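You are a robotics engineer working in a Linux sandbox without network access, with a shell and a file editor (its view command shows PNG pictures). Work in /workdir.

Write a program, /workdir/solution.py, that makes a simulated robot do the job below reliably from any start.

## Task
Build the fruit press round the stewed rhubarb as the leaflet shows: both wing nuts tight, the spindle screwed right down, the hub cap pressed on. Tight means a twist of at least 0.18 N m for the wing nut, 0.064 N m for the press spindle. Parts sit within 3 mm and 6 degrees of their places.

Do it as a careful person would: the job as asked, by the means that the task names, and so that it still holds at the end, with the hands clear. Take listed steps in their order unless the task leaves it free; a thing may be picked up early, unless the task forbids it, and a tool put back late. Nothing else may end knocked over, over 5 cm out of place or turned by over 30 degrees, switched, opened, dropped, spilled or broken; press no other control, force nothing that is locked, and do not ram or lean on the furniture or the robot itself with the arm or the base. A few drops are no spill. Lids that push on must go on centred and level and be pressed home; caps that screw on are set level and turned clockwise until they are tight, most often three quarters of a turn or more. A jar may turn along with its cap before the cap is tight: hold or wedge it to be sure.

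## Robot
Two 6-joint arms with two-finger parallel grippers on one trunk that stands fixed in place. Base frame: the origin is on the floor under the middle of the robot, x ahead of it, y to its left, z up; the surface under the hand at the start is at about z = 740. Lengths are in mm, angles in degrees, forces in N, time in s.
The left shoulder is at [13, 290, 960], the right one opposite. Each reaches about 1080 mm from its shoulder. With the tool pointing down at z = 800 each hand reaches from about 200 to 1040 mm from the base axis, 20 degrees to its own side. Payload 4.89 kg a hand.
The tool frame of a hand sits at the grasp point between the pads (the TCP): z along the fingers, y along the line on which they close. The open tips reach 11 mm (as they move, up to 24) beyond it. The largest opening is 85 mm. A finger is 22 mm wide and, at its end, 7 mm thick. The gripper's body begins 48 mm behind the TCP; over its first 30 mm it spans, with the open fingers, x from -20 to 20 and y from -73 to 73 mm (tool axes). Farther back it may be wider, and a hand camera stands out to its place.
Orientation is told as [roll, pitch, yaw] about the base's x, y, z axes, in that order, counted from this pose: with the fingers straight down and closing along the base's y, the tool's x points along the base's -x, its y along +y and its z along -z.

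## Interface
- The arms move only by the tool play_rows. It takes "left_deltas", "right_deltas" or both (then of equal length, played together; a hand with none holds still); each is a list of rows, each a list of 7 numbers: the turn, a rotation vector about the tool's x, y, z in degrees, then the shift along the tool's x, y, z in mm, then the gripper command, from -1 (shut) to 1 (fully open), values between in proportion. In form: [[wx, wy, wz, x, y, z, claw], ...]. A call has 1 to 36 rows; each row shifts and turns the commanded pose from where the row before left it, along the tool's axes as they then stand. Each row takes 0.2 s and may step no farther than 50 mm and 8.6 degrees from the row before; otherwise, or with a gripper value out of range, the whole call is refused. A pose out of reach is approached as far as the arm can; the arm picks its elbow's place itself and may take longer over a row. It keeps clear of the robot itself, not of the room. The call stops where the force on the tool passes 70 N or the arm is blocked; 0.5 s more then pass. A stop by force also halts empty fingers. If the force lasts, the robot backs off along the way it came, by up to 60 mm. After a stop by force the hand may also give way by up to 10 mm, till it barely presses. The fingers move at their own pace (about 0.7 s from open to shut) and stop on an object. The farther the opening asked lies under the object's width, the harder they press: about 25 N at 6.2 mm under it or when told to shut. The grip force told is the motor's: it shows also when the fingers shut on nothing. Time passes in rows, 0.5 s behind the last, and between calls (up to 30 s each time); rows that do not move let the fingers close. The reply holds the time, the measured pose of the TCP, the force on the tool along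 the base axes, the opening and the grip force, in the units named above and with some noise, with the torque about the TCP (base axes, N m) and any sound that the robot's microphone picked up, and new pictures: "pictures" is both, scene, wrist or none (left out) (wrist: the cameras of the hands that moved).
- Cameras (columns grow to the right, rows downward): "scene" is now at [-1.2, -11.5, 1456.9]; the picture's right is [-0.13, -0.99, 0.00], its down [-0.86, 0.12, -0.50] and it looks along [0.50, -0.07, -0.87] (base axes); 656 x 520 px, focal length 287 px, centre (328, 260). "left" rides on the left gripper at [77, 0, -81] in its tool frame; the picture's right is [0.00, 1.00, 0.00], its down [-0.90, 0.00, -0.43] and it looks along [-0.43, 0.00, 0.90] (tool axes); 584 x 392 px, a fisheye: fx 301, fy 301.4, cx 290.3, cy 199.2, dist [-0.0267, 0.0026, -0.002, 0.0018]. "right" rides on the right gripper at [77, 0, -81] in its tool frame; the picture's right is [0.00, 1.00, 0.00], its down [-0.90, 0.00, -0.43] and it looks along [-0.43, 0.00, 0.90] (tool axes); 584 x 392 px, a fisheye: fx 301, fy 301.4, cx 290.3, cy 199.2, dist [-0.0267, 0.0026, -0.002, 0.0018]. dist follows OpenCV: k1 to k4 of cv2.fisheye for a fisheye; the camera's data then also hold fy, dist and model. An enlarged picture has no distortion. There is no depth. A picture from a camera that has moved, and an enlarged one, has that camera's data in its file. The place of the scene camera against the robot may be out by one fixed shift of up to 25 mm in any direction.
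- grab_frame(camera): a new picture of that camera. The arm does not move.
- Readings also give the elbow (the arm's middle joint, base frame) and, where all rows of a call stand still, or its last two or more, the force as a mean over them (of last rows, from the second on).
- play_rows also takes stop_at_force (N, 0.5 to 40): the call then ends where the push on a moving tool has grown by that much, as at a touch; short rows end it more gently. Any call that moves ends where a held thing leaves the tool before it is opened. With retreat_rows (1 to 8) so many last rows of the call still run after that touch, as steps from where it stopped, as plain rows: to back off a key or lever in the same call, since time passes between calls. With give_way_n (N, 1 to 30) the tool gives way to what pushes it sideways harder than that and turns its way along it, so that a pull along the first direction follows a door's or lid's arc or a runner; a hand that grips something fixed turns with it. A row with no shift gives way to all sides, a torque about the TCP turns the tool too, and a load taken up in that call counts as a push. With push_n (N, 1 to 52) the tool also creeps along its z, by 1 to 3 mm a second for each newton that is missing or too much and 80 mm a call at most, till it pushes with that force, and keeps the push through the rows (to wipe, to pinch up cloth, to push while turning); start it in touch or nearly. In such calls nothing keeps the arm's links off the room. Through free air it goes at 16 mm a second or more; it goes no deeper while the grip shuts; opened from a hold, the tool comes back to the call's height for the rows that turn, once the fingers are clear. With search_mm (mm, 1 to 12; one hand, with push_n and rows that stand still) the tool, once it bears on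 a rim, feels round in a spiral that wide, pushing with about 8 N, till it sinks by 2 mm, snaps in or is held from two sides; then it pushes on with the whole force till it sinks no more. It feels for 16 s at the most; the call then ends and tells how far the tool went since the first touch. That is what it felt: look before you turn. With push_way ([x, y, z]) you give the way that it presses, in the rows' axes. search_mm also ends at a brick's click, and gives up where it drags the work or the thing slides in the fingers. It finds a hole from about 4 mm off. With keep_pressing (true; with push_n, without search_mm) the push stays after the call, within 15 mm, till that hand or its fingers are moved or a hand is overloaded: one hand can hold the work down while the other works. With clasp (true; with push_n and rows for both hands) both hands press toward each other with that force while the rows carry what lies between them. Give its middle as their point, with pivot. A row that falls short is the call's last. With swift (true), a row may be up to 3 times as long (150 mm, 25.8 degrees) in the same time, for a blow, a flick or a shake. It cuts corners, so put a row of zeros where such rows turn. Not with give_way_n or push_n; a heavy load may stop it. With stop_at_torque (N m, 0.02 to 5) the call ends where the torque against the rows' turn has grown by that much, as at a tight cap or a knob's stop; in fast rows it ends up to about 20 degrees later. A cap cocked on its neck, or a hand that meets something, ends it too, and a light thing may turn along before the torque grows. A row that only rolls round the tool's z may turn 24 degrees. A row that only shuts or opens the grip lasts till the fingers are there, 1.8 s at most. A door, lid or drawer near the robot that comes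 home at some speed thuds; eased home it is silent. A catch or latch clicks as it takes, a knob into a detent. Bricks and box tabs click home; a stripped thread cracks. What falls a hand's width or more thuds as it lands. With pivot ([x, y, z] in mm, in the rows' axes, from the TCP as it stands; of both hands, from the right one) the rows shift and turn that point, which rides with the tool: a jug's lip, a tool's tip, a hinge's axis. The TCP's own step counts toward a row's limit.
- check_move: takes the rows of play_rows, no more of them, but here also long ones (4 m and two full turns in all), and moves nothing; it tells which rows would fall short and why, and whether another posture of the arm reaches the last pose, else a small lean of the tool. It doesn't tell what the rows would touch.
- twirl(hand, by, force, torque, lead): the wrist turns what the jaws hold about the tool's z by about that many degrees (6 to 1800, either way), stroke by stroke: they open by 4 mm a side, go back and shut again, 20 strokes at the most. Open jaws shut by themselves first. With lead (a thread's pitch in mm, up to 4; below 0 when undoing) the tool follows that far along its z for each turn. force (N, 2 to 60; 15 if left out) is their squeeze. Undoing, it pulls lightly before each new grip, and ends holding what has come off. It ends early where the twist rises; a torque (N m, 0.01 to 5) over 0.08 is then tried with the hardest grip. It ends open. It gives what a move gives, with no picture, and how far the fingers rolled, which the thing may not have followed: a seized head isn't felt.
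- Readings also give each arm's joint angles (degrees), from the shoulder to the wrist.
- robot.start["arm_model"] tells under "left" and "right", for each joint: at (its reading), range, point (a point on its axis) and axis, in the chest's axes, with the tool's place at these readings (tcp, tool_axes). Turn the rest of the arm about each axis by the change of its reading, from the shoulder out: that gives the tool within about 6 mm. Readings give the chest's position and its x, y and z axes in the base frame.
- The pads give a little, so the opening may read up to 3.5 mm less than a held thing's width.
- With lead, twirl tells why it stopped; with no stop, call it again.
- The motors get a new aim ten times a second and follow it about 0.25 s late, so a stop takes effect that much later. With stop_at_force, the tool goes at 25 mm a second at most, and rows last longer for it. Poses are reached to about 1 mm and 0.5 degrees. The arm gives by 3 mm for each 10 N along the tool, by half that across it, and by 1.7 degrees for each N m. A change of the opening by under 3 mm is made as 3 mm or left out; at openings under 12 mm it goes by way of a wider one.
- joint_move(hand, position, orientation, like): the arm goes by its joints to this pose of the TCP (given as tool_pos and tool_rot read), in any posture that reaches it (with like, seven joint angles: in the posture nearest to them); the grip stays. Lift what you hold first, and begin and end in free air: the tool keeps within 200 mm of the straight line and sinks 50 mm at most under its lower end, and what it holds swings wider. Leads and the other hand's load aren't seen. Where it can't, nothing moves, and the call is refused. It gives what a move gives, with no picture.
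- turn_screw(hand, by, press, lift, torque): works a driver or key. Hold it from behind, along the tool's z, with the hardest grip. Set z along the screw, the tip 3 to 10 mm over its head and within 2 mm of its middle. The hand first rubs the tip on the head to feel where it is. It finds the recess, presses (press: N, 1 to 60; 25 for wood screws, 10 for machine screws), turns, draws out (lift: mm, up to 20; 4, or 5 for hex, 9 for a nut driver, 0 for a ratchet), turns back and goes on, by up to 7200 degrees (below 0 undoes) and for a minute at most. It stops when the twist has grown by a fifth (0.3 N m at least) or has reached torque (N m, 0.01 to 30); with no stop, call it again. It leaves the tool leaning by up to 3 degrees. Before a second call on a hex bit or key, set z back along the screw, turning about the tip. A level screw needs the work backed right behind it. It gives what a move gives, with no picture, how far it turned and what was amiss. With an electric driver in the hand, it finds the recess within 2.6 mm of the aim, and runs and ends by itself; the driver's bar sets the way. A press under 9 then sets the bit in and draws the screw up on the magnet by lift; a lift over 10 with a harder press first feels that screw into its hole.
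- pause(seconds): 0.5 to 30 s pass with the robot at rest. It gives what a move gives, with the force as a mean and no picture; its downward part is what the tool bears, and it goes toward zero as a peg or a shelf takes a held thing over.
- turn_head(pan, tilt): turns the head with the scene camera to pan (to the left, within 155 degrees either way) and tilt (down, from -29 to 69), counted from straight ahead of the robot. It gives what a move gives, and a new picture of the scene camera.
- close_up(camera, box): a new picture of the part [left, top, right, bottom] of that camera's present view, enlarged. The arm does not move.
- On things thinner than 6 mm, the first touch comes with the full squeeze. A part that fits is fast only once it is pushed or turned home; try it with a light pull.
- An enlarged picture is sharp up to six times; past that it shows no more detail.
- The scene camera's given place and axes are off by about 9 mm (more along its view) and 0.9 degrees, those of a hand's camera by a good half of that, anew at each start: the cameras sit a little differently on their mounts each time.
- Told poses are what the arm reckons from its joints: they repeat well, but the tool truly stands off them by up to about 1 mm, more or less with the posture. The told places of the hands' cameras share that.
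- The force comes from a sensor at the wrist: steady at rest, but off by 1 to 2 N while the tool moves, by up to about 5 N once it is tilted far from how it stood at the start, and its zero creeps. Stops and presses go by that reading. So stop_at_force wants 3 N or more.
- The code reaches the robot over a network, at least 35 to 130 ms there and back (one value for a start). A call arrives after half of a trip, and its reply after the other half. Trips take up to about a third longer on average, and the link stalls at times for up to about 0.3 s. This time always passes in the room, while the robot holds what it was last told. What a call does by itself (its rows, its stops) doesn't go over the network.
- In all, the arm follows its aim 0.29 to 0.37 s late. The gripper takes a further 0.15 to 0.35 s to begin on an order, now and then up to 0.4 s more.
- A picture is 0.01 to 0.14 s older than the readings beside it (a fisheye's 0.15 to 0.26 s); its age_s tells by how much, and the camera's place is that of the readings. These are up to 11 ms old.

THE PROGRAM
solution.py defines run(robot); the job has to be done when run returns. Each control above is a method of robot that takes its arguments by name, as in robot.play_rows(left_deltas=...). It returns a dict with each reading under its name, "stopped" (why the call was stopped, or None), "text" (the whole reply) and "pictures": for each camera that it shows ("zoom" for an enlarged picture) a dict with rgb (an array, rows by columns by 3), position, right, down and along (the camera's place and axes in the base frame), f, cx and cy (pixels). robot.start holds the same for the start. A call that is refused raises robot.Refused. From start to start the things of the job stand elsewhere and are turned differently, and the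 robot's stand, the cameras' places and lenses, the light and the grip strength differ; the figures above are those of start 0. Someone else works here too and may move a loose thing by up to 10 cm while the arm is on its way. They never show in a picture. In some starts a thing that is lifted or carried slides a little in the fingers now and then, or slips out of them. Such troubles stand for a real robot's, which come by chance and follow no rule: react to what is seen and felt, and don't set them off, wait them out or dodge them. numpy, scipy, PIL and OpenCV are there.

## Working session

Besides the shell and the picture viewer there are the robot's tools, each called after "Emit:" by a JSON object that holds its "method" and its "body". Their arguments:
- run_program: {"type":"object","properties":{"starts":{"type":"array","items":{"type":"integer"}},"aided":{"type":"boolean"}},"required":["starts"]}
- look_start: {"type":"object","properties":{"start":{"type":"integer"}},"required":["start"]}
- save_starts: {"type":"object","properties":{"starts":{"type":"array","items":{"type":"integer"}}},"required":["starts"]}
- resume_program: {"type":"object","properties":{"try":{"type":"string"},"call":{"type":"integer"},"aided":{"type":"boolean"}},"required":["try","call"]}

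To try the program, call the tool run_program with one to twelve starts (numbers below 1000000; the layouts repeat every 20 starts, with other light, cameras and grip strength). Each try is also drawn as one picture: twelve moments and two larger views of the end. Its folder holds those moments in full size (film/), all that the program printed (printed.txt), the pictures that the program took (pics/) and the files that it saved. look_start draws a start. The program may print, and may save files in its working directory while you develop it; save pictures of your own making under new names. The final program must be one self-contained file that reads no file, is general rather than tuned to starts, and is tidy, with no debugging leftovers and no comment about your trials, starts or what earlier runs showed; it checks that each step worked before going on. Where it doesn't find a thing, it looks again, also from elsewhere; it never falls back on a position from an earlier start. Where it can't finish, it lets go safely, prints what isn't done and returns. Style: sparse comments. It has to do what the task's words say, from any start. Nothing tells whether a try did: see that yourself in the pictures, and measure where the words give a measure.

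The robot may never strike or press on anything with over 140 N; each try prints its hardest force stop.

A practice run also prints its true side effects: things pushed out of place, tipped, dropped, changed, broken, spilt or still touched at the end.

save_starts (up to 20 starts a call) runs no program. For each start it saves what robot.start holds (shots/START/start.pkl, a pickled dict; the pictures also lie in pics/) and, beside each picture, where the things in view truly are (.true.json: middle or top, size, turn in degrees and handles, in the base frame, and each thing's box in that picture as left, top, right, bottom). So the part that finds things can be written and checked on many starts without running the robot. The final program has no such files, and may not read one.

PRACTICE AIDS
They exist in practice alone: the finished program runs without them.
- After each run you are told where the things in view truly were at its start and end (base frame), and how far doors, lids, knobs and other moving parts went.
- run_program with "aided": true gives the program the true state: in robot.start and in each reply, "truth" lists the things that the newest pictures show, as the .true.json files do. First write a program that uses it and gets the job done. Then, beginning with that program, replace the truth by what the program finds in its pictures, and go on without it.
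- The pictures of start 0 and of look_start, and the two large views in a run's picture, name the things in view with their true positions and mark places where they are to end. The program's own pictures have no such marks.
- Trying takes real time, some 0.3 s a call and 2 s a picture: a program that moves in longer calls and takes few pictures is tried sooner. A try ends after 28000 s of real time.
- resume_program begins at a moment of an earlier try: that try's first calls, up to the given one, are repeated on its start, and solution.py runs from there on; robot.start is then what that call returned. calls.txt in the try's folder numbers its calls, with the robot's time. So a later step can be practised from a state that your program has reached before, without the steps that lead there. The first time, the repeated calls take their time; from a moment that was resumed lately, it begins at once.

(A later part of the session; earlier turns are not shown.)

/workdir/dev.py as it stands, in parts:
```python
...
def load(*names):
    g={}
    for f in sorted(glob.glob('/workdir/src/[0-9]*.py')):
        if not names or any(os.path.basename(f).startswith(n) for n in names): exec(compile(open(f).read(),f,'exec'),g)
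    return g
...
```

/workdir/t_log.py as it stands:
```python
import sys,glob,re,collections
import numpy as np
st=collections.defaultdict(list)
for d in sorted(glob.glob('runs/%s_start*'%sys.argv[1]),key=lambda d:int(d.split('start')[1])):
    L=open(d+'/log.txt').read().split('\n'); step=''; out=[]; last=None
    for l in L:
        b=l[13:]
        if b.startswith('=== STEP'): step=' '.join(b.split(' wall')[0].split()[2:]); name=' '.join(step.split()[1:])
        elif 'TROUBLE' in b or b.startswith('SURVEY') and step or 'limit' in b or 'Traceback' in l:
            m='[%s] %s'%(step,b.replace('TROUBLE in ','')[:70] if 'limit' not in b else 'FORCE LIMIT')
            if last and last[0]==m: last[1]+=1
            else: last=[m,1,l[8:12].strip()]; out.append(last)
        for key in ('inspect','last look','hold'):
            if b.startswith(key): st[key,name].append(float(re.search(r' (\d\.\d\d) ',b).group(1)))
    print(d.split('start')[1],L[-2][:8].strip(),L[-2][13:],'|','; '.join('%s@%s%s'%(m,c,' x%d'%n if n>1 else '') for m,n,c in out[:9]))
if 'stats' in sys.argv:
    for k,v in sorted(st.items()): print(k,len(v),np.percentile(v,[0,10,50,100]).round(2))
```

Emit:
{"method": "run_program", "body": {"starts": [160,161,162,164,168,169,171,172,173,175,176,179]}}

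```text
start 160: the program ran to its end; ended at 1671 s after 931 calls; force stops 0; side effects: none; picture: runs/026_start160/film.png
truly, at the start (base frame, mm): juice pan middle [315.0, 165.0, 761.0], turned -90.0 degrees; press basket middle [491.0, 153.0, 786.0], turned -136.0 degrees; half-round board middle [305.0, 299.0, 764.0], turned 0.0 degrees; pressing block middle [375.0, -501.0, 755.0], turned -51.0 degrees; spacer collar middle [242.0, -468.0, 761.0], turned -32.0 degrees; thick washer middle [395.0, -230.0, 758.0], turned -90.0 degrees; half-round board middle [503.0, 315.0, 764.0], turned -82.0 degrees; pressing block middle [226.0, -369.0, 759.0], turned 177.0 degrees; spacer collar middle [295.0, -430.0, 761.0], turned 123.0 degrees; thick washer middle [395.0, -290.0, 758.0], turned -90.0 degrees; pressure pad middle [254.0, -248.0, 756.0], turned 121.0 degrees; cross beam middle [500.0, -60.0, 759.0], turned -90.0 degrees; hand wheel middle [485.0, -340.0, 759.0], turned -90.0 degrees; wing nut middle [361.0, -373.0, 757.0], turned -136.0 degrees; wing nut middle [400.0, -425.0, 760.0], turned -90.0 degrees; press spindle middle [452.0, -212.0, 763.0], turned 49.0 degrees
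truly, at the end (base frame, mm): juice pan middle [340.0, -60.0, 785.0], turned -149.0 degrees; press basket middle [341.0, -60.0, 814.0], turned -70.0 degrees; half-round board middle [364.0, -60.0, 837.0], turned -90.0 degrees; pressing block middle [339.0, -80.0, 863.0], turned 90.0 degrees; spacer collar middle [339.0, -160.0, 887.0], turned -108.0 degrees; thick washer middle [340.0, 41.0, 920.0], turned -59.0 degrees; half-round board middle [316.0, -61.0, 837.0], turned 90.0 degrees; pressing block middle [339.0, -40.0, 863.0], turned -90.0 degrees; spacer collar middle [340.0, 41.0, 887.0], turned -103.0 degrees; thick washer middle [339.0, -160.0, 920.0], turned -90.0 degrees; pressure pad middle [340.0, -59.0, 880.0], turned 107.0 degrees; cross beam middle [340.0, -59.0, 909.0], turned -90.0 degrees; hand wheel middle [340.0, -60.0, 964.0], turned -30.0 degrees; wing nut middle [340.0, 40.0, 933.0], turned 60.0 degrees; wing nut middle [340.0, -160.0, 933.0], turned -135.0 degrees; press spindle middle [340.0, -59.0, 936.0], turned 41.0 degrees

start 161: the program ran to its end; ended at 1911 s after 1094 calls; force stops 0; side effects: none; picture: runs/026_start161/film.png
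truly, at the start (base frame, mm): juice pan middle [415.0, 165.0, 761.0], turned -90.0 degrees; press basket middle [580.0, 165.0, 786.0], turned -90.0 degrees; half-round board middle [388.0, 302.0, 764.0], turned 137.0 degrees; pressing block middle [409.0, -294.0, 759.0], turned -103.0 degrees; spacer collar middle [541.0, -423.0, 761.0], turned 47.0 degrees; thick washer middle [495.0, -230.0, 758.0], turned -90.0 degrees; half-round board middle [603.0, 314.0, 764.0], turned -177.0 degrees; pressing block middle [369.0, -453.0, 759.0], turned 172.0 degrees; spacer collar middle [455.0, -425.0, 761.0], turned -94.0 degrees; thick washer middle [495.0, -290.0, 758.0], turned -90.0 degrees; pressure pad middle [411.0, -366.0, 756.0], turned -88.0 degrees; cross beam middle [600.0, -60.0, 759.0], turned -90.0 degrees; hand wheel middle [585.0, -340.0, 759.0], turned -90.0 degrees; wing nut middle [507.0, -366.0, 757.0], turned -44.0 degrees; wing nut middle [452.0, -485.0, 748.0], turned 21.0 degrees; press spindle middle [557.0, -263.0, 764.0], turned 94.0 degrees
truly, at the end (base frame, mm): juice pan middle [438.0, -60.0, 785.0], turned -29.0 degrees; press basket middle [439.0, -60.0, 814.0], turned -50.0 degrees; half-round board middle [463.0, -60.0, 837.0], turned -90.0 degrees; pressing block middle [439.0, -40.0, 863.0], turned -90.0 degrees; spacer collar middle [439.0, -160.0, 887.0], turned 77.0 degrees; thick washer middle [440.0, 40.0, 920.0], turned -60.0 degrees; half-round board middle [417.0, -59.0, 837.0], turned 90.0 degrees; pressing block middle [439.0, -80.0, 863.0], turned -90.0 degrees; spacer collar middle [439.0, 40.0, 887.0], turned -33.0 degrees; thick washer middle [440.0, -159.0, 920.0], turned -75.0 degrees; pressure pad middle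 [439.0, -59.0, 880.0], turned -28.0 degrees; cross beam middle [440.0, -59.0, 909.0], turned -90.0 degrees; hand wheel middle [440.0, -59.0, 964.0], turned -30.0 degrees; wing nut middle [440.0, 40.0, 933.0], turned 62.0 degrees; wing nut middle [440.0, -160.0, 933.0], turned 35.0 degrees; press spindle middle [440.0, -59.0, 936.0], turned -115.0 degrees

start 162: the program ran to its end; ended at 1975 s after 1120 calls; force stops 0; side effects: none; picture: runs/026_start162/film.png
truly, at the start (base frame, mm): juice pan middle [300.0, 209.0, 761.0], turned -173.0 degrees; press basket middle [480.0, 215.0, 786.0], turned -90.0 degrees; half-round board middle [305.0, 348.0, 764.0], turned 0.0 degrees; pressing block middle [227.0, 9.0, 759.0], turned 3.0 degrees; spacer collar middle [224.0, -323.0, 761.0], turned -37.0 degrees; thick washer middle [395.0, -180.0, 758.0], turned -90.0 degrees; half-round board middle [529.0, 346.0, 764.0], turned -93.0 degrees; pressing block middle [326.0, -281.0, 759.0], turned 178.0 degrees; spacer collar middle [240.0, -373.0, 761.0], turned -123.0 degrees; thick washer middle [395.0, -240.0, 758.0], turned -90.0 degrees; pressure pad middle [367.0, -451.0, 747.0], turned 0.0 degrees; cross beam middle [500.0, -10.0, 759.0], turned -90.0 degrees; hand wheel middle [485.0, -290.0, 759.0], turned -90.0 degrees; wing nut middle [279.0, -248.0, 757.0], turned -12.0 degrees; wing nut middle [292.0, -431.0, 748.0], turned 78.0 degrees; press spindle middle [490.0, -190.0, 797.0], turned -90.0 degrees
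truly, at the end (base frame, mm): juice pan middle [339.0, -10.0, 785.0], turned 150.0 degrees; press basket middle [340.0, -11.0, 814.0], turned -150.0 degrees; half-round board middle [364.0, -12.0, 837.0], turned -90.0 degrees; pressing block middle [340.0, 9.0, 863.0], turned -91.0 degrees; spacer collar middle [340.0, 90.0, 887.0], turned 68.0 degrees; thick washer middle [340.0, 90.0, 920.0], turned -60.0 degrees; half-round board middle [318.0, -10.0, 837.0], turned 90.0 degrees; pressing block middle [340.0, -30.0, 863.0], turned -90.0 degrees; spacer collar middle [339.0, -110.0, 887.0], turned -77.0 degrees; thick washer middle [339.0, -110.0, 920.0], turned -75.0 degrees; pressure pad middle [339.0, -10.0, 880.0], turned 75.0 degrees; cross beam middle [340.0, -10.0, 909.0], turned -90.0 degrees; hand wheel middle [340.0, -10.0, 964.0], turned -30.0 degrees; wing nut middle [340.0, 90.0, 933.0], turned -12.0 degrees; wing nut middle [340.0, -110.0, 933.0], turned 52.0 degrees; press spindle middle [340.0, -10.0, 936.0], turned -34.0 degrees

start 164: the program ran to its end; ended at 1725 s after 1021 calls; force stops 0; side effects: none; picture: runs/026_start164/film.png
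truly, at the start (base frame, mm): juice pan middle [365.0, 165.0, 761.0], turned -90.0 degrees; press basket middle [530.0, 165.0, 786.0], turned -90.0 degrees; half-round board middle [335.0, 302.0, 764.0], turned -83.0 degrees; pressing block middle [439.0, -492.0, 750.0], turned 96.0 degrees; spacer collar middle [293.0, -493.0, 750.0], turned 3.0 degrees; thick washer middle [445.0, -230.0, 758.0], turned -90.0 degrees; half-round board middle [521.0, 323.0, 764.0], turned -2.0 degrees; pressing block middle [352.0, -243.0, 759.0], turned -48.0 degrees; spacer collar middle [353.0, -420.0, 761.0], turned 118.0 degrees; thick washer middle [445.0, -290.0, 758.0], turned -90.0 degrees; pressure pad middle [335.0, -357.0, 756.0], turned -90.0 degrees; cross beam middle [550.0, -60.0, 759.0], turned -90.0 degrees; hand wheel middle [535.0, -340.0, 759.0], turned -90.0 degrees; wing nut middle [474.0, -415.0, 757.0], turned 162.0 degrees; wing nut middle [516.0, -491.0, 748.0], turned -163.0 degrees; press spindle middle [534.0, -205.0, 764.0], turned -156.0 degrees
truly, at the end (base frame, mm): juice pan middle [391.0, -60.0, 785.0], turned -150.0 degrees; press basket middle [391.0, -60.0, 814.0], turned -30.0 degrees; half-round board middle [414.0, -60.0, 837.0], turned -89.0 degrees; pressing block middle [390.0, -80.0, 863.0], turned -73.0 degrees; thick washer middle [390.0, 40.0, 920.0], turned -90.0 degrees; half-round board middle [366.0, -60.0, 837.0], turned 90.0 degrees; pressing block middle [391.0, -40.0, 863.0], turned -90.0 degrees; spacer collar middle [391.0, 39.0, 887.0], turned -167.0 degrees; thick washer middle [390.0, -160.0, 920.0], turned -90.0 degrees; pressure pad middle [390.0, -60.0, 880.0], turned -45.0 degrees; cross beam middle [390.0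, -59.0, 909.0], turned -90.0 degrees; hand wheel middle [391.0, -59.0, 964.0], turned -30.0 degrees; wing nut middle [390.0, -160.0, 933.0], turned 40.0 degrees; wing nut middle [390.0, 40.0, 933.0], turned 62.0 degrees; press spindle middle [390.0, -59.0, 936.0], turned 5.0 degrees; hub cap middle [390.0, -59.0, 984.0], turned -44.0 degrees

start 168: the program ran to its end; ended at 1644 s after 962 calls; force stops 0; side effects: none; picture: runs/026_start168/film.png
truly, at the start (base frame, mm): juice pan middle [415.0, 215.0, 761.0], turned -90.0 degrees; press basket middle [563.0, 184.0, 786.0], turned -85.0 degrees; half-round board middle [408.0, 363.0, 764.0], turned -146.0 degrees; pressing block middle [458.0, -432.0, 757.0], turned 174.0 degrees; spacer collar middle [353.0, -178.0, 761.0], turned -48.0 degrees; thick washer middle [495.0, -180.0, 758.0], turned -90.0 degrees; half-round board middle [621.0, 337.0, 764.0], turned -22.0 degrees; pressing block middle [399.0, -311.0, 759.0], turned 82.0 degrees; spacer collar middle [320.0, -447.0, 750.0], turned -3.0 degrees; thick washer middle [495.0, -240.0, 758.0], turned -90.0 degrees; pressure pad middle [395.0, -413.0, 756.0], turned -18.0 degrees; cross beam middle [600.0, -10.0, 759.0], turned -90.0 degrees; hand wheel middle [585.0, -290.0, 759.0], turned -90.0 degrees; wing nut middle [486.0, -290.0, 757.0], turned 8.0 degrees; wing nut middle [550.0, -444.0, 748.0], turned -109.0 degrees; press spindle middle [590.0, -190.0, 797.0], turned -90.0 degrees
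truly, at the end (base frame, mm): juice pan middle [441.0, -11.0, 785.0], turned -151.0 degrees; press basket middle [440.0, -11.0, 814.0], turned -50.0 degrees; half-round board middle [464.0, -11.0, 837.0], turned -91.0 degrees; pressing block middle [441.0, -30.0, 863.0], turned -90.0 degrees; spacer collar middle [440.0, 90.0, 887.0], turned -19.0 degrees; thick washer middle [440.0, 89.0, 920.0], turned -60.0 degrees; half-round board middle [417.0, -10.0, 837.0], turned 90.0 degrees; pressing block middle [439.0, 10.0, 863.0], turned 90.0 degrees; spacer collar middle [440.0, -111.0, 887.0], turned 159.0 degrees; thick washer middle [440.0, -111.0, 920.0], turned -75.0 degrees; pressure pad middle [440.0, -10.0, 880.0], turned 42.0 degrees; cross beam middle [440.0, -10.0, 909.0], turned -90.0 degrees; hand wheel middle [441.0, -10.0, 964.0], turned -30.0 degrees; wing nut middle [440.0, 90.0, 933.0], turned 61.0 degrees; wing nut middle [440.0, -110.0, 933.0], turned 39.0 degrees; press spindle middle [440.0, -10.0, 936.0], turned 136.0 degrees

start 169: the program ran to its end; ended at 1757 s after 1007 calls; force stops 0; side effects: none; picture: runs/026_start169/film.png
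truly, at the start (base frame, mm): juice pan middle [315.0, 115.0, 761.0], turned -90.0 degrees; press basket middle [480.0, 115.0, 786.0], turned -90.0 degrees; half-round board middle [305.0, 249.0, 764.0], turned 0.0 degrees; pressing block middle [244.0, -276.0, 759.0], turned -59.0 degrees; spacer collar middle [227.0, -483.0, 761.0], turned 172.0 degrees; thick washer middle [395.0, -280.0, 758.0], turned -90.0 degrees; half-round board middle [538.0, 222.0, 764.0], turned -171.0 degrees; pressing block middle [307.0, -390.0, 759.0], turned 12.0 degrees; spacer collar middle [417.0, -461.0, 761.0], turned 167.0 degrees; thick washer middle [395.0, -340.0, 758.0], turned -90.0 degrees; pressure pad middle [338.0, -550.0, 747.0], turned -71.0 degrees; cross beam middle [500.0, -110.0, 759.0], turned -90.0 degrees; hand wheel middle [485.0, -390.0, 759.0], turned -90.0 degrees; wing nut middle [370.0, -405.0, 760.0], turned -90.0 degrees; wing nut middle [461.0, -547.0, 748.0], turned 85.0 degrees; press spindle middle [490.0, -290.0, 797.0], turned -90.0 degrees
truly, at the end (base frame, mm): juice pan middle [339.0, -111.0, 785.0], turned -90.0 degrees; press basket middle [339.0, -110.0, 814.0], turned -110.0 degrees; half-round board middle [363.0, -110.0, 837.0], turned -90.0 degrees; pressing block middle [339.0, -90.0, 863.0], turned -90.0 degrees; spacer collar middle [340.0, -211.0, 887.0], turned 142.0 degrees; thick washer middle [340.0, -9.0, 920.0], turned -59.0 degrees; half-round board middle [316.0, -111.0, 837.0], turned 91.0 degrees; pressing block middle [339.0, -129.0, 863.0], turned 90.0 degrees; spacer collar middle [339.0, -10.0, 887.0], turned -118.0 degrees; thick washer middle [340.0, -210.0, 920.0], turned -75.0 degrees; pressure pad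 middle [339.0, -111.0, 880.0], turned -71.0 degrees; cross beam middle [340.0, -109.0, 909.0], turned -90.0 degrees; hand wheel middle [340.0, -109.0, 964.0], turned -30.0 degrees; wing nut middle [340.0, -10.0, 933.0], turned 61.0 degrees; wing nut middle [340.0, -210.0, 933.0], turned 30.0 degrees; press spindle middle [340.0, -109.0, 936.0], turned -55.0 degrees

start 171: the program ran to its end; ended at 2600 s after 1443 calls; force stops 0; side effects: none; picture: runs/026_start171/film.png
truly, at the start (base frame, mm): juice pan middle [315.0, 215.0, 761.0], turned -90.0 degrees; press basket middle [480.0, 215.0, 786.0], turned -90.0 degrees; half-round board middle [286.0, 367.0, 764.0], turned -81.0 degrees; pressing block middle [222.0, -176.0, 759.0], turned 74.0 degrees; spacer collar middle [234.0, -386.0, 761.0], turned -122.0 degrees; thick washer middle [395.0, -180.0, 758.0], turned -90.0 degrees; half-round board middle [435.0, 348.0, 764.0], turned 0.0 degrees; pressing block middle [221.0, -444.0, 750.0], turned -85.0 degrees; spacer collar middle [328.0, -409.0, 761.0], turned -115.0 degrees; thick washer middle [395.0, -240.0, 758.0], turned -90.0 degrees; pressure pad middle [396.0, -432.0, 753.0], turned -25.0 degrees; cross beam middle [500.0, -10.0, 759.0], turned -90.0 degrees; hand wheel middle [485.0, -290.0, 759.0], turned -90.0 degrees; wing nut middle [393.0, -301.0, 757.0], turned 83.0 degrees; wing nut middle [289.0, -414.0, 757.0], turned -74.0 degrees; press spindle middle [450.0, -205.0, 764.0], turned 115.0 degrees
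truly, at the end (base frame, mm): juice pan middle [340.0, -10.0, 785.0], turned 149.0 degrees; press basket middle [340.0, -10.0, 814.0], turned -30.0 degrees; half-round board middle [316.0, -10.0, 837.0], turned 90.0 degrees; pressing block middle [340.0, 10.0, 863.0], turned 90.0 degrees; thick washer middle [340.0, 90.0, 920.0], turned -60.0 degrees; half-round board middle [364.0, -10.0, 837.0], turned -90.0 degrees; pressing block middle [341.0, -31.0, 863.0], turned 85.0 degrees; thick washer middle [340.0, -110.0, 920.0], turned -84.0 degrees; pressure pad middle [340.0, -10.0, 880.0], turned 94.0 degrees; cross beam middle [340.0, -10.0, 909.0], turned -90.0 degrees; hand wheel middle [340.0, -10.0, 964.0], turned -90.0 degrees; wing nut middle [340.0, 90.0, 933.0], turned -11.0 degrees; wing nut middle [340.0, -110.0, 933.0], turned 50.0 degrees; press spindle middle [340.0, -10.0, 936.0], turned 53.0 degrees; hub cap middle [340.0, -10.0, 984.0], turned 55.0 degrees

start 172: the program ran to its end; ended at 2350 s after 1368 calls; force stops 2, the hardest at 86 N; side effects: none; picture: runs/026_start172/film.png
truly, at the start (base frame, mm): juice pan middle [315.0, 115.0, 761.0], turned -90.0 degrees; press basket middle [472.0, 129.0, 786.0], turned -12.0 degrees; half-round board middle [313.0, 257.0, 764.0], turned -171.0 degrees; pressing block middle [370.0, -554.0, 755.0], turned -36.0 degrees; spacer collar middle [298.0, -463.0, 761.0], turned -118.0 degrees; thick washer middle [395.0, -280.0, 758.0], turned -90.0 degrees; half-round board middle [454.0, 261.0, 764.0], turned 35.0 degrees; pressing block middle [241.0, -546.0, 750.0], turned 83.0 degrees; spacer collar middle [519.0, -548.0, 752.0], turned -94.0 degrees; thick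 washer middle [395.0, -340.0, 758.0], turned -90.0 degrees; pressure pad middle [285.0, -407.0, 756.0], turned -90.0 degrees; cross beam middle [500.0, -110.0, 759.0], turned -90.0 degrees; hand wheel middle [485.0, -390.0, 759.0], turned -90.0 degrees; wing nut middle [375.0, -398.0, 757.0], turned 56.0 degrees; wing nut middle [356.0, -474.0, 757.0], turned -13.0 degrees; press spindle middle [490.0, -290.0, 797.0], turned -90.0 degrees
truly, at the end (base frame, mm): juice pan middle [341.0, -110.0, 785.0], turned -152.0 degrees; press basket middle [340.0, -111.0, 814.0], turned 10.0 degrees; half-round board middle [363.0, -110.0, 837.0], turned -89.0 degrees; pressing block middle [339.0, -89.0, 863.0], turned 90.0 degrees; spacer collar middle [340.0, -10.0, 887.0], turned 31.0 degrees; thick washer middle [339.0, -10.0, 920.0], turned -45.0 degrees; half-round board middle [317.0, -110.0, 837.0], turned 90.0 degrees; pressing block middle [338.0, -130.0, 863.0], turned -90.0 degrees; spacer collar middle [340.0, -210.0, 887.0], turned -48.0 degrees; thick washer middle [340.0, -210.0, 920.0], turned -105.0 degrees; pressure pad middle [339.0, -111.0, 880.0], turned -120.0 degrees; cross beam middle [340.0, -110.0, 909.0], turned -90.0 degrees; hand wheel middle [340.0, -110.0, 964.0], turned -30.0 degrees; wing nut middle [340.0, -10.0, 933.0], turned 62.0 degrees; wing nut middle [340.0, -210.0, 933.0], turned 27.0 degrees; press spindle middle [340.0, -110.0, 936.0], turned -54.0 degrees
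Stopped: the hub cap does not sit right
Not fitted: hub cap

start 173: the program ran to its end; ended at 1681 s after 976 calls; force stops 0; side effects: none; picture: runs/026_start173/film.png
truly, at the start (base frame, mm): juice pan middle [382.0, 209.0, 761.0], turned -85.0 degrees; press basket middle [580.0, 215.0, 786.0], turned -90.0 degrees; half-round board middle [405.0, 349.0, 764.0], turned 0.0 degrees; pressing block middle [326.0, -215.0, 759.0], turned -116.0 degrees; spacer collar middle [480.0, -309.0, 761.0], turned -69.0 degrees; thick washer middle [495.0, -180.0, 758.0], turned -90.0 degrees; half-round board middle [569.0, 342.0, 764.0], turned 38.0 degrees; pressing block middle [600.0, -445.0, 750.0], turned 80.0 degrees; spacer collar middle [333.0, -339.0, 761.0], turned 58.0 degrees; thick washer middle [495.0, -240.0, 758.0], turned -90.0 degrees; pressure pad middle [414.0, -439.0, 752.0], turned 34.0 degrees; cross beam middle [597.0, 19.0, 759.0], turned 98.0 degrees; hand wheel middle [585.0, -290.0, 759.0], turned -90.0 degrees; wing nut middle [387.0, -327.0, 757.0], turned 125.0 degrees; wing nut middle [493.0, -365.0, 757.0], turned -107.0 degrees; press spindle middle [542.0, -206.0, 764.0], turned 65.0 degrees
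truly, at the end (base frame, mm): juice pan middle [439.0, -11.0, 785.0], turned -150.0 degrees; press basket middle [440.0, -10.0, 814.0], turned -50.0 degrees; half-round board middle [464.0, -10.0, 837.0], turned -90.0 degrees; pressing block middle [440.0, 10.0, 863.0], turned -90.0 degrees; spacer collar middle [440.0, 90.0, 887.0], turned -23.0 degrees; thick washer middle [439.0, 90.0, 920.0], turned -90.0 degrees; half-round board middle [416.0, -11.0, 837.0], turned 90.0 degrees; pressing block middle [439.0, -29.0, 863.0], turned 90.0 degrees; spacer collar middle [440.0, -110.0, 887.0], turned 132.0 degrees; thick washer middle [439.0, -110.0, 920.0], turned -90.0 degrees; pressure pad middle [441.0, -10.0, 880.0], turned 164.0 degrees; cross beam middle [440.0, -9.0, 909.0], turned 90.0 degrees; hand wheel middle [440.0, -9.0, 964.0], turned -29.0 degrees; wing nut middle [440.0, 90.0, 933.0], turned 61.0 degrees; wing nut middle [440.0, -110.0, 933.0], turned 41.0 degrees; press spindle middle [440.0, -9.0, 936.0], turned 22.0 degrees

start 175: the program ran to its end; ended at 1715 s after 1027 calls; force stops 0; side effects: none; picture: runs/026_start175/film.png
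truly, at the start (base frame, mm): juice pan middle [335.0, 232.0, 761.0], turned -177.0 degrees; press basket middle [561.0, 179.0, 786.0], turned -179.0 degrees; half-round board middle [468.0, 357.0, 764.0], turned -102.0 degrees; pressing block middle [277.0, -183.0, 759.0], turned 35.0 degrees; spacer collar middle [301.0, -379.0, 761.0], turned 95.0 degrees; thick washer middle [445.0, -180.0, 758.0], turned -90.0 degrees; half-round board middle [577.0, 344.0, 764.0], turned -19.0 degrees; pressing block middle [292.0, -283.0, 759.0], turned -65.0 degrees; spacer collar middle [490.0, -181.0, 761.0], turned -179.0 degrees; thick washer middle [445.0, -240.0, 758.0], turned -90.0 degrees; pressure pad middle [493.0, -450.0, 747.0], turned 145.0 degrees; cross beam middle [509.0, -38.0, 759.0], turned 89.0 degrees; hand wheel middle [535.0, -290.0, 759.0], turned -90.0 degrees; wing nut middle [412.0, -261.0, 757.0], turned -91.0 degrees; wing nut middle [463.0, -363.0, 757.0], turned -121.0 degrees; press spindle middle [558.0, -103.0, 764.0], turned -105.0 degrees
truly, at the end (base frame, mm): juice pan middle [391.0, -10.0, 785.0], turned 91.0 degrees; press basket middle [392.0, -10.0, 814.0], turned -150.0 degrees; half-round board middle [414.0, -10.0, 837.0], turned -90.0 degrees; pressing block middle [388.0, 10.0, 863.0], turned 90.0 degrees; spacer collar middle [390.0, -111.0, 887.0], turned 140.0 degrees; thick washer middle [390.0, 89.0, 920.0], turned -60.0 degrees; half-round board middle [367.0, -11.0, 837.0], turned 90.0 degrees; pressing block middle [388.0, -30.0, 863.0], turned 90.0 degrees; spacer collar middle [390.0, 90.0, 887.0], turned -149.0 degrees; thick washer middle [390.0, -109.0, 920.0], turned -75.0 degrees; pressure pad middle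 [391.0, -10.0, 880.0], turned -155.0 degrees; cross beam middle [390.0, -10.0, 909.0], turned 90.0 degrees; hand wheel middle [390.0, -10.0, 964.0], turned -29.0 degrees; wing nut middle [390.0, 90.0, 933.0], turned 62.0 degrees; wing nut middle [390.0, -110.0, 933.0], turned 53.0 degrees; press spindle middle [390.0, -10.0, 936.0], turned -9.0 degrees

start 176: the program ran to its end; ended at 1753 s after 1009 calls; force stops 0; side effects: none; picture: runs/026_start176/film.png
truly, at the start (base frame, mm): juice pan middle [315.0, 165.0, 761.0], turned -90.0 degrees; press basket middle [480.0, 165.0, 786.0], turned -90.0 degrees; half-round board middle [294.0, 298.0, 764.0], turned -9.0 degrees; pressing block middle [224.0, -71.0, 759.0], turned 175.0 degrees; spacer collar middle [489.0, -490.0, 750.0], turned -3.0 degrees; thick washer middle [395.0, -230.0, 758.0], turned -90.0 degrees; half-round board middle [495.0, 288.0, 764.0], turned 75.0 degrees; pressing block middle [295.0, -290.0, 759.0], turned -90.0 degrees; spacer collar middle [326.0, -366.0, 761.0], turned 72.0 degrees; thick washer middle [395.0, -290.0, 758.0], turned -90.0 degrees; pressure pad middle [236.0, -454.0, 756.0], turned 37.0 degrees; cross beam middle [500.0, -60.0, 759.0], turned -90.0 degrees; hand wheel middle [485.0, -340.0, 759.0], turned -90.0 degrees; wing nut middle [401.0, -393.0, 757.0], turned 18.0 degrees; wing nut middle [369.0, -492.0, 748.0], turned -173.0 degrees; press spindle middle [452.0, -249.0, 764.0], turned 100.0 degrees
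truly, at the end (base frame, mm): juice pan middle [341.0, -60.0, 785.0], turned -149.0 degrees; press basket middle [341.0, -60.0, 814.0], turned -30.0 degrees; half-round board middle [363.0, -60.0, 837.0], turned -90.0 degrees; pressing block middle [340.0, -39.0, 863.0], turned 90.0 degrees; spacer collar middle [340.0, -160.0, 887.0], turned 51.0 degrees; thick washer middle [340.0, 40.0, 920.0], turned -61.0 degrees; half-round board middle [317.0, -60.0, 837.0], turned 90.0 degrees; pressing block middle [340.0, -80.0, 863.0], turned -90.0 degrees; spacer collar middle [341.0, 40.0, 887.0], turned 177.0 degrees; thick washer middle [340.0, -160.0, 920.0], turned -75.0 degrees; pressure pad middle [341.0, -59.0, 880.0], turned 127.0 degrees; cross beam middle [340.0, -59.0, 909.0], turned -90.0 degrees; hand wheel middle [341.0, -60.0, 964.0], turned -30.0 degrees; wing nut middle [340.0, 40.0, 933.0], turned 61.0 degrees; wing nut middle [340.0, -160.0, 933.0], turned 35.0 degrees; press spindle middle [340.0, -59.0, 936.0], turned 118.0 degrees

start 179: the program ran to its end; ended at 2583 s after 1458 calls; force stops 0; side effects: none; picture: runs/026_start179/film.png
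truly, at the start (base frame, mm): juice pan middle [365.0, 165.0, 761.0], turned -90.0 degrees; press basket middle [530.0, 165.0, 786.0], turned -90.0 degrees; half-round board middle [355.0, 299.0, 764.0], turned 0.0 degrees; pressing block middle [339.0, -272.0, 759.0], turned -178.0 degrees; spacer collar middle [371.0, -457.0, 761.0], turned 59.0 degrees; thick washer middle [445.0, -230.0, 758.0], turned -90.0 degrees; half-round board middle [556.0, 279.0, 764.0], turned 145.0 degrees; pressing block middle [297.0, -489.0, 750.0], turned 75.0 degrees; spacer collar middle [495.0, -425.0, 761.0], turned 3.0 degrees; thick washer middle [445.0, -290.0, 758.0], turned -90.0 degrees; pressure pad middle [289.0, -390.0, 756.0], turned -179.0 degrees; cross beam middle [550.0, -60.0, 759.0], turned -90.0 degrees; hand wheel middle [523.0, -338.0, 759.0], turned 165.0 degrees; wing nut middle [431.0, -382.0, 757.0], turned -153.0 degrees; wing nut middle [452.0, -485.0, 748.0], turned 32.0 degrees; press spindle middle [566.0, -212.0, 764.0], turned 68.0 degrees
truly, at the end (base frame, mm): juice pan middle [390.0, -61.0, 785.0], turned -30.0 degrees; press basket middle [390.0, -60.0, 814.0], turned -130.0 degrees; half-round board middle [413.0, -60.0, 837.0], turned -91.0 degrees; pressing block middle [390.0, -40.0, 863.0], turned -90.0 degrees; spacer collar middle [390.0, -160.0, 887.0], turned 104.0 degrees; thick washer middle [390.0, 40.0, 920.0], turned -60.0 degrees; half-round board middle [367.0, -60.0, 837.0], turned 90.0 degrees; pressing block middle [390.0, -80.0, 863.0], turned -90.0 degrees; spacer collar middle [391.0, 40.0, 887.0], turned 56.0 degrees; thick washer middle [389.0, -160.0, 920.0], turned -75.0 degrees; pressure pad middle [391.0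, -59.0, 880.0], turned -89.0 degrees; cross beam middle [389.0, -59.0, 909.0], turned -90.0 degrees; hand wheel middle [390.0, -60.0, 964.0], turned -150.0 degrees; wing nut middle [390.0, 40.0, 933.0], turned 60.0 degrees; wing nut middle [390.0, -160.0, 933.0], turned 40.0 degrees; press spindle middle [389.0, -59.0, 936.0], turned -125.0 degrees
Stopped: stopped in row 13 (right hand): the held thing left the tool; the commanded pose is now the measured one
Not fitted: hub cap
```

```bash
cd /workdir; python3 t_log.py 026 | sed 's/stopped in row [0-9]* ([a-z]* hand): the held thing left the tool; *[a-z ]*/LEFT/g' | cut -c1-900; for s in 172 179; do sed -n '/STEP 16/,$p' runs/026_start$s/log.txt | grep "inspect\|plan\|TROUBLE\|hold\|SURVEY\|nudge\|set_down" | sed -e 's/^ *[0-9.]* *//; s/hub cap//; s/  */ /g; s/ miss .*//; s/; the commanded.*//' | cut -c1-130 | head -44; echo; done
```

```text
160 1670.5 END done 17 wall 2829 cpu 235 | 
161 1911.1 END done 17 wall 3225 cpu 263 | [14 spindle] pick : the spindle slid in the fingers@851 x2
162 1974.7 END done 17 wall 3167 cpu 284 | [1 basket] put : LEFT@109; [3 half-round board] pick : the half-round board has moved@190; [12 wing nut] pick : LEFT@507; [14 spindle] pick : LEFT@948
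164 1725.2 END done 17 wall 2938 cpu 283 | [8 spacer collar] SURVEY@361
168 1643.6 END done 17 wall 2763 cpu 232 | 
169 1756.5 END done 17 wall 2903 cpu 267 | [12 wing nut] pick : the wing nut has moved@455; [12 wing nut] SURVEY@461; [13 wing nut] pick : the fingers missed the wing nut@648
171 2600.2 END done 17 wall 3915 cpu 553 | [0 juice pan] pick : LEFT@75; [9 cross beam] pick : the cross beam has moved@380; [14 spindle] put : LEFT@911; [14 spindle] SURVEY@925 x10
172 2350.0 END done 16 wall 3772 cpu 387 | [12 wing nut] FORCE LIMIT@456; [13 wing nut] FORCE LIMIT@625; [16 hub cap] fit_part : the hub cap does not sit right@1365
173 1680.5 END done 17 wall 2960 cpu 249 | [13 wing nut] put : LEFT@647
175 1715.0 END done 17 wall 3050 cpu 236 | [9 cross beam] pick : the fingers missed the cross beam@356 x3
176 1753.0 END done 17 wall 2906 cpu 282 | [8 spacer collar] SURVEY@330
179 2583.3 END done 16 wall 3987 cpu 427 | [12 wing nut] put : LEFT@464; [16 hub cap] put : LEFT@1125; [16 hub cap] fit_part : stopped in row 13 (right hand): the held thing left the too@1455
911 inspect 1.00 [ 468.3 -557.7 754.2] tilt 179.0 yaw 0.0 moved 12.3 179.4
911 plan right pinch [0. 0. 7.] facing 23 lean -12 depth 3 aside -4 [ 468.2 -557.3 768. ] tilt 168.0 yaw 105.0
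920 hold 0.97 shift [-0.3 0.1 -0.5] turn [ 0. -0.4 -0. ] gap 21.6
924 hold 0.95 shift [-0. -0.2 0. ] turn [-0. -0.3 0. ] gap 21.6
934 inspect 0.95 [ 466.5 -477.4 764. ] tilt 179.4 yaw 7.0 moved 17.2 66.3
934 plan right pinch [0. 0. 7.] facing 0 lean -12 depth 3 aside -4 [ 466.4 -476.9 777.2] tilt 168.0 yaw 97.0
943 hold 0.99 shift [-0.3 0.1 -0.4] turn [ 0.1 -0.3 -0. ] gap 22.0
947 hold 0.99 shift [ 0.1 -0.1 -0. ] turn [ 0.1 -0.2 -0. ] gap 22.0
957 inspect 0.95 [ 468.4 -478.7 764.3] tilt 179.3 yaw -9.0 moved 16.8 61.1
957 plan right pinch [0. 0. 7.] facing 23 lean -12 depth 3 aside -4 [ 468.4 -478.3 777.2] tilt 168.0 yaw 96.0
966 hold 1.00 shift [-0.2 0.2 -0.3] turn [-0.1 -0.5 0. ] gap 21.6
970 hold 0.94 shift [ 0. -0.6 -0. ] turn [-0.2 0. 0. ] gap 21.6
980 inspect 0.95 [ 471.7 -481.2 764.6] tilt 179.6 yaw 3.0 moved 16.3 82.9
980 plan right pinch [0. 0. 7.] facing 2 lean -12 depth 3 aside -4 [ 471.9 -480.8 777.2] tilt 168.0 yaw 63.0
989 hold 0.98 shift [-0.2 -0. -0.4] turn [ 0.1 -0.8 -0. ] gap 21.6
993 hold 1.00 shift [ 0.1 -0.1 0. ] turn [ 0.1 -0.1 -0. ] gap 21.6
1003 inspect 0.95 [ 468.9 -478.2 764.2] tilt 179.4 yaw -9.0 moved 17.3 58.2
1003 plan right pinch [0. 0. 7.] facing 23 lean -12 depth 3 aside -4 [ 468.9 -477.7 777.2] tilt 168.0 yaw 96.0
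1012 hold 0.99 shift [-0. -0.1 -0.1] turn [-0. -0.8 0. ] gap 22.0
1016 hold 0.97 shift [ 0.1 -0.2 -0.1] turn [-0. 0. 0.] gap 22.0
1026 inspect 0.95 [ 471.6 -480.1 763.9] tilt 179.2 yaw 7.0 moved 17.1 85.5
1026 plan right pinch [0. 0. 7.] facing 2 lean -12 depth 3 aside -4 [ 471.8 -479.7 777.2] tilt 168.0 yaw 67.0
1035 hold 0.96 shift [-0.2 0. -0.4] turn [-0.1 -0.6 0. ] gap 21.6
1039 hold 0.97 shift [ 0.1 -0.3 0.2] turn [ 0. 0.1 -0. ] gap 21.6
1049 inspect 0.95 [ 468.4 -479.2 764.1] tilt 179.3 yaw 0.0 moved 16.1 57.5
1049 plan right pinch [0. 0. 7.] facing 23 lean -12 depth 3 aside -4 [ 468.3 -478.8 777.2] tilt 168.0 yaw 105.0
1058 hold 0.95 shift [-0.1 0.2 -0.1] turn [ 0.3 -0.5 -0.1] gap 22.0
1062 hold 0.98 shift [ 0.1 -0.1 0.1] turn [ 0.1 -0.2 -0. ] gap 22.0
1072 inspect 0.95 [ 471.7 -481.3 764.4] tilt 179.2 yaw 3.0 moved 16.8 85.4
1072 plan right pinch [0. 0. 7.] facing 2 lean -12 depth 3 aside -4 [ 471.9 -481. 777.2] tilt 168.0 yaw 63.0
1081 hold 0.95 shift [-0.1 -0.1 -0.1] turn [-0.2 -0.9 0. ] gap 22.0
1085 hold 0.97 shift [ 0.1 -0.2 0. ] turn [-0. -0.1 0. ] gap 22.0
1095 inspect 0.95 [ 470. -478.7 764.2] tilt 179.4 yaw -9.0 moved 17.2 57.7
1095 plan right pinch [0. 0. 7.] facing 23 lean -12 depth 3 aside -4 [ 469.9 -478.2 777.2] tilt 168.0 yaw 96.0
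1104 hold 0.96 shift [-0.1 -0.1 -0.3] turn [-0.3 -0.6 0.1] gap 22.0
1108 hold 0.99 shift [-0. -0.2 -0.2] turn [-0.2 -0. 0. ] gap 22.0
1118 inspect 0.95 [ 470.6 -480. 764. ] tilt 179.0 yaw -5.0 moved 16.4 74.9
1118 plan right pinch [0. 0. 7.] facing 1 lean -12 depth 3 aside -4 [ 470.8 -479.6 777.2] tilt 168.0 yaw 70.0
1127 hold 0.98 shift [-0.1 -0. -0.1] turn [ 0.1 -0.8 -0. ] gap 21.6
1131 hold 0.95 shift [-0. 0. -0.1] turn [ 0.2 0. -0. ] gap 21.6
1141 inspect 0.95 [ 465.6 -477.8 764. ] tilt 179.2 yaw 0.0 moved 16.4 57.7
1141 plan right pinch [0. 0. 7.] facing 23 lean -12 depth 3 aside -4 [ 465.5 -477.4 777.2] tilt 168.0 yaw 105.0
1150 hold 0.96 shift [-0.4 0.1 -0.9] turn [ 0.1 -0.2 -0. ] gap 22.0
1154 hold 0.96 shift [ 0.2 -0.4 0.5] turn [-0.1 -0.3 0. ] gap 22.0

998 inspect 1.00 [ 519.1 -505.1 755.1] tilt 179.3 yaw 3.0 moved 1.0 1.7
998 plan right pinch [0. 0. 7.] facing 20 lean -12 depth 3 aside -4 [ 518.8 -505. 768. ] tilt 168.0 yaw 153.0
1007 hold 0.90 shift [-0.3 -0.3 -0.8] turn [ 0. -0.4 -0. ] gap 22.1
1011 hold 0.98 shift [-0. -0.2 -0.2] turn [-0. -0.2 0. ] gap 22.1
1021 inspect 0.95 [ 521.4 -428.3 764.4] tilt 179.0 yaw 0.0 moved 17.7 102.5
1021 plan right pinch [0. 0. 7.] facing 0 lean -12 depth 3 aside -4 [ 521.4 -427.9 777.2] tilt 168.0 yaw 90.0
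1030 hold 0.99 shift [-0.2 -0.2 -0.7] turn [-0.1 -0.6 0. ] gap 22.1
1034 hold 0.99 shift [ 0.1 -0.2 -0. ] turn [-0. -0.1 0. ] gap 22.1
1044 inspect 0.95 [ 521. -429. 764.8] tilt 178.8 yaw 0.0 moved 16.7 64.9
1044 plan right pinch [0. 0. 7.] facing 0 lean -12 depth 3 aside -4 [ 521.1 -428.6 777.2] tilt 168.0 yaw 90.0
1053 hold 0.96 shift [-0.1 -0.1 -0.4] turn [-0.3 -0.5 0.1] gap 21.6
1057 hold 0.99 shift [-0.1 -0.1 -0.3] turn [-0.1 0. 0. ] gap 21.6
1067 inspect 0.95 [ 520.4 -428.9 764.1] tilt 178.7 yaw 3.0 moved 16.8 65.3
1067 plan right pinch [0. 0. 7.] facing 0 lean -12 depth 3 aside -4 [ 520.4 -428.6 777.2] tilt 168.0 yaw 93.0
1076 hold 0.98 shift [ 0. -0.4 -0. ] turn [-0.1 -0.7 0. ] gap 22.1
1080 hold 0.99 shift [-0. -0. -0.4] turn [-0. -0. 0.] gap 22.1
1090 inspect 0.95 [ 520.9 -428.5 764.6] tilt 178.7 yaw 0.0 moved 16.9 65.9
1090 plan right pinch [0. 0. 7.] facing 0 lean -12 depth 3 aside -4 [ 521. -428.1 777.2] tilt 168.0 yaw 90.0
1099 hold 0.98 shift [-0.2 -0.1 -0.6] turn [-0. -0.6 0. ] gap 22.1
1103 hold 0.99 shift [-0. 0. -0.2] turn [ 0. 0. -0.] gap 22.1
1113 inspect 0.95 [ 520.3 -428.2 764.4] tilt 178.4 yaw 0.0 moved 16.8 64.9
1113 plan right pinch [0. 0. 7.] facing 0 lean -12 depth 3 aside -4 [ 520.4 -427.8 777.2] tilt 168.0 yaw 90.0
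1122 hold 0.98 shift [-0.2 -0.3 -0.6] turn [-0.2 -0.8 0. ] gap 22.1
1125 TROUBLE in put : stopped in row 13 (right hand): the held thing left the tool
1139 inspect 1.00 [ 503.7 -412.7 764.1] tilt 179.2 yaw -0.0 moved 67.5 61.5
1139 plan right pinch [0. 0. 7.] facing 23 lean -12 depth 3 aside -4 [ 503.6 -412.3 777.2] tilt 168.0 yaw 105.0
1148 hold 0.94 shift [-0.1 -0.2 -0.3] turn [ 0.1 -0.8 -0. ] gap 22.1
1152 hold 0.98 shift [ 0. -0. 0.] turn [ 0.2 0.1 -0. ] gap 22.1
1162 inspect 0.95 [ 496.9 -426.5 764.3] tilt 179.1 yaw 0.0 moved 17.4 64.8
1162 plan right pinch [0. 0. 7.] facing 23 lean -12 depth 3 aside -4 [ 496.8 -426.1 777.2] tilt 168.0 yaw 105.0
1171 hold 0.94 shift [-0.1 -0.4 -0.5] turn [ 0. -0.8 -0. ] gap 22.1
1175 hold 0.97 shift [ 0.1 0.2 -0. ] turn [ 0.1 0. -0. ] gap 22.1
1185 inspect 0.95 [ 497.9 -428. 764. ] tilt 178.5 yaw 3.0 moved 16.4 64.5
1185 plan right pinch [0. 0. 7.] facing 23 lean -12 depth 3 aside -4 [ 497.8 -427.7 777.2] tilt 168.0 yaw 108.0
1194 hold 0.96 shift [-0. -0.2 -0.3] turn [ 0. -0.7 -0. ] gap 21.6
1198 hold 1.00 shift [-0.1 -0. -0.5] turn [-0. 0.2 0. ] gap 21.6
1208 inspect 0.95 [ 497.4 -427.3 764.4] tilt 179.2 yaw -1.0 moved 17.1 63.7
1208 plan right pinch [0. 0. 7.] facing 23 lean -12 depth 3 aside -4 [ 497.3 -426.9 777.2] tilt 168.0 yaw 104.0
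1217 hold 0.95 shift [-0.1 0.1 -0.5] turn [ 0.1 -0.7 -0. ] gap 22.1
1221 hold 0.99 shift [ 0. -0.2 -0.1] turn [ 0.1 0.1 -0. ] gap 22.1
1231 inspect 0.95 [ 497.3 -427.2 764.2] tilt 178.9 yaw 0.0 moved 17.2 64.8
1231 plan right pinch [0. 0. 7.] facing 23 lean -12 depth 3 aside -4 [ 497.3 -426.8 777.2] tilt 168.0 yaw 105.0
1240 hold 0.96 shift [-0.1 -0.2 -0.2] turn [-0. -0.7 0. ] gap 22.1
1244 hold 0.97 shift [ 0.1 -0.1 -0.2] turn [-0.1 -0.1 0. ] gap 22.1
```

```bash
cd /workdir && ls runs/026_start172/o09[01]* runs/026_start179/o099* | tr '\n' ' '; grep -H "inspect hub cap" runs/0{17,18,19,20,21,26}_start*/log.txt | awk -F: '!s[$1]++' | sed -e 's/runs.//; s/.log.txt//; s/ *[0-9.]* *\([0-9]*\) inspect hub cap/ \1/; s/ yaw.*//; s/  */ /g; s/_start/_/' | tr '\n' '|'; cat > t_raw.py <<'EOF'
import sys,pickle,cv2,numpy as np
ims=[]
for a in sys.argv[3:]:
    r,s,c=a.split(':'); d=pickle.load(open('runs/%s_start%s/v%04d.pkl'%(r,s,int(c)),'rb')); w=int(sys.argv[2])
    im=cv2.resize(d['rgb'][...,::-1],(w,w),interpolation=cv2.INTER_AREA); cv2.putText(im,a,(4,16),0,.5,(0,255,255),1); ims.append(im)
n=int(sys.argv[1]); ims+=[0*ims[0]]*(-len(ims)%n)
cv2.imwrite('pics/m.png',np.vstack([np.hstack(ims[i:i+n]) for i in range(0,len(ims),n)]))
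EOF
```

```text
runs/026_start172/o0902_inspect.jpg runs/026_start172/o0905_inspect.jpg runs/026_start172/o0908_inspect.jpg runs/026_start172/o0911_inspect.jpg runs/026_start172/o0915_last.jpg runs/026_start179/o0991_inspect.jpg runs/026_start179/o0995_inspect.jpg runs/026_start179/o0998_inspect.jpg 017_78: 928 0.98 [ 606. -417.9 748.8] tilt 0.7|018_81: 1223 0.99 [ 556.3 -493.1 739.6] tilt 1.6|018_82: 1045 0.98 [ 386.9 -355. 748. ] tilt 1.6|018_84: 1040 0.97 [ 535.5 -429.4 748. ] tilt 2.2|018_88: 1059 0.98 [ 613.1 -376.7 748.4] tilt 0.7|018_90: 1012 1.00 [ 467.2 -403. 748.5] tilt 2.1|018_92: 950 1.00 [ 469.4 -558. 741.6] tilt 1.4|018_94: 1083 0.98 [ 491.6 -503.1 748.3] tilt 1.1|018_96: 1039 0.95 [ 447.9 -504.8 739. ] tilt 3.0|019_101: 1129 0.98 [ 556. -493.4 739.2] tilt 1.2|019_102: 1090 0.99 [ 386.7 -355.3 748.3] tilt 1.1|019_104: 1020 0.96 [ 536.5 -429.4 749. ] tilt 1.8|019_110: 994 0.98 [ 468. -404. 748.6] tilt 1.9|019_111: 1131 0.99 [ 480.4 -387.3 748.4] tilt 1.2|019_112: 1011 1.00 [ 469.1 -557.1 755.5] tilt 178.5|019_114: 1158 1.00 [ 492.3 -503.2 748.3] tilt 1.7|019_116: 983 1.00 [ 448.1 -503.9 739.2] tilt 2.9|019_119: 1125 1.00 [ 518.7 -505.2 754.4] tilt 178.7|020_120: 933 0.99 [ 472.5 -460. 748.8] tilt 0.6|020_123: 1116 0.99 [ 785.4 -429.5 748.8] tilt 1.4|020_125: 957 0.97 [ 508.4 -503.9 741.1] tilt 2.0|020_126: 1175 1.00 [ 619.1 -313.3 748.9] tilt 2.0|020_127: 1078 0.98 [ 428. -453. 740.] tilt 2.0|020_128: 947 0.97 [ 613.4 -377.1 748.3] tilt 1.0|020_129: 1043 1.00 [ 485. -479.5 748.8] tilt 1.2|020_133: 1033 0.97 [ 585.1 -380.3 748.4] tilt 1.8|020_134: 1039 0.97 [ 493. -503. 748.2] tilt 2.5|020_137: 1497 0.97 [ 647.3 -456.8 749.7] tilt 0.7|020_138: 2657 0.98 [ 605.7 -418.6 748.8] tilt 1.4|021_141: 1034 0.97 [ 557.4 -492.9 739.9] tilt 2.8|021_143: 983 0.93 [ 784.6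 -429. 749.4] tilt 2.9|021_145: 985 0.99 [ 508.2 -503.5 739.8] tilt 1.5|021_146: 937 0.94 [ 618.9 -313.6 748.8] tilt 1.4|021_147: 1132 0.99 [ 427.2 -453.4 739.4] tilt 2.0|021_149: 1309 0.98 [ 485.2 -479.9 748.1] tilt 1.6|021_150: 1087 0.97 [ 467.2 -403.4 749.1] tilt 1.0|021_154: 1176 0.97 [ 492.9 -504. 748.4] tilt 1.6|021_157: 1098 0.99 [ 647.7 -455.8 748.5] tilt 1.3|021_158: 1055 0.98 [ 605.5 -418.1 748.4] tilt 1.5|026_160: 891 0.95 [ 472. -459.7 748.3] tilt 1.2|026_161: 1052 0.98 [ 556.2 -493.1 739.2] tilt 1.8|026_162: 1078 0.98 [ 386.4 -355.3 748.5] tilt 1.7|026_164: 980 0.98 [ 536.6 -429.7 749.1] tilt 2.1|026_168: 923 0.99 [ 613.1 -378. 748.2] tilt 1.2|026_169: 966 0.97 [ 485.3 -480.1 748. ] tilt 2.6|026_171: 1402 0.97 [ 479.1 -387.2 748.1] tilt 1.6|026_172: 911 1.00 [ 468.3 -557.7 754.2] tilt 179.0|026_173: 936 0.97 [ 585.1 -379.6 749. ] tilt 2.9|026_175: 988 0.95 [ 535.3 -380.2 748.3] tilt 1.8|026_176: 968 1.00 [ 447.7 -504. 739.2] tilt 1.5|026_179: 998 1.00 [ 519.1 -505.1 755.1] tilt 179.3|
```

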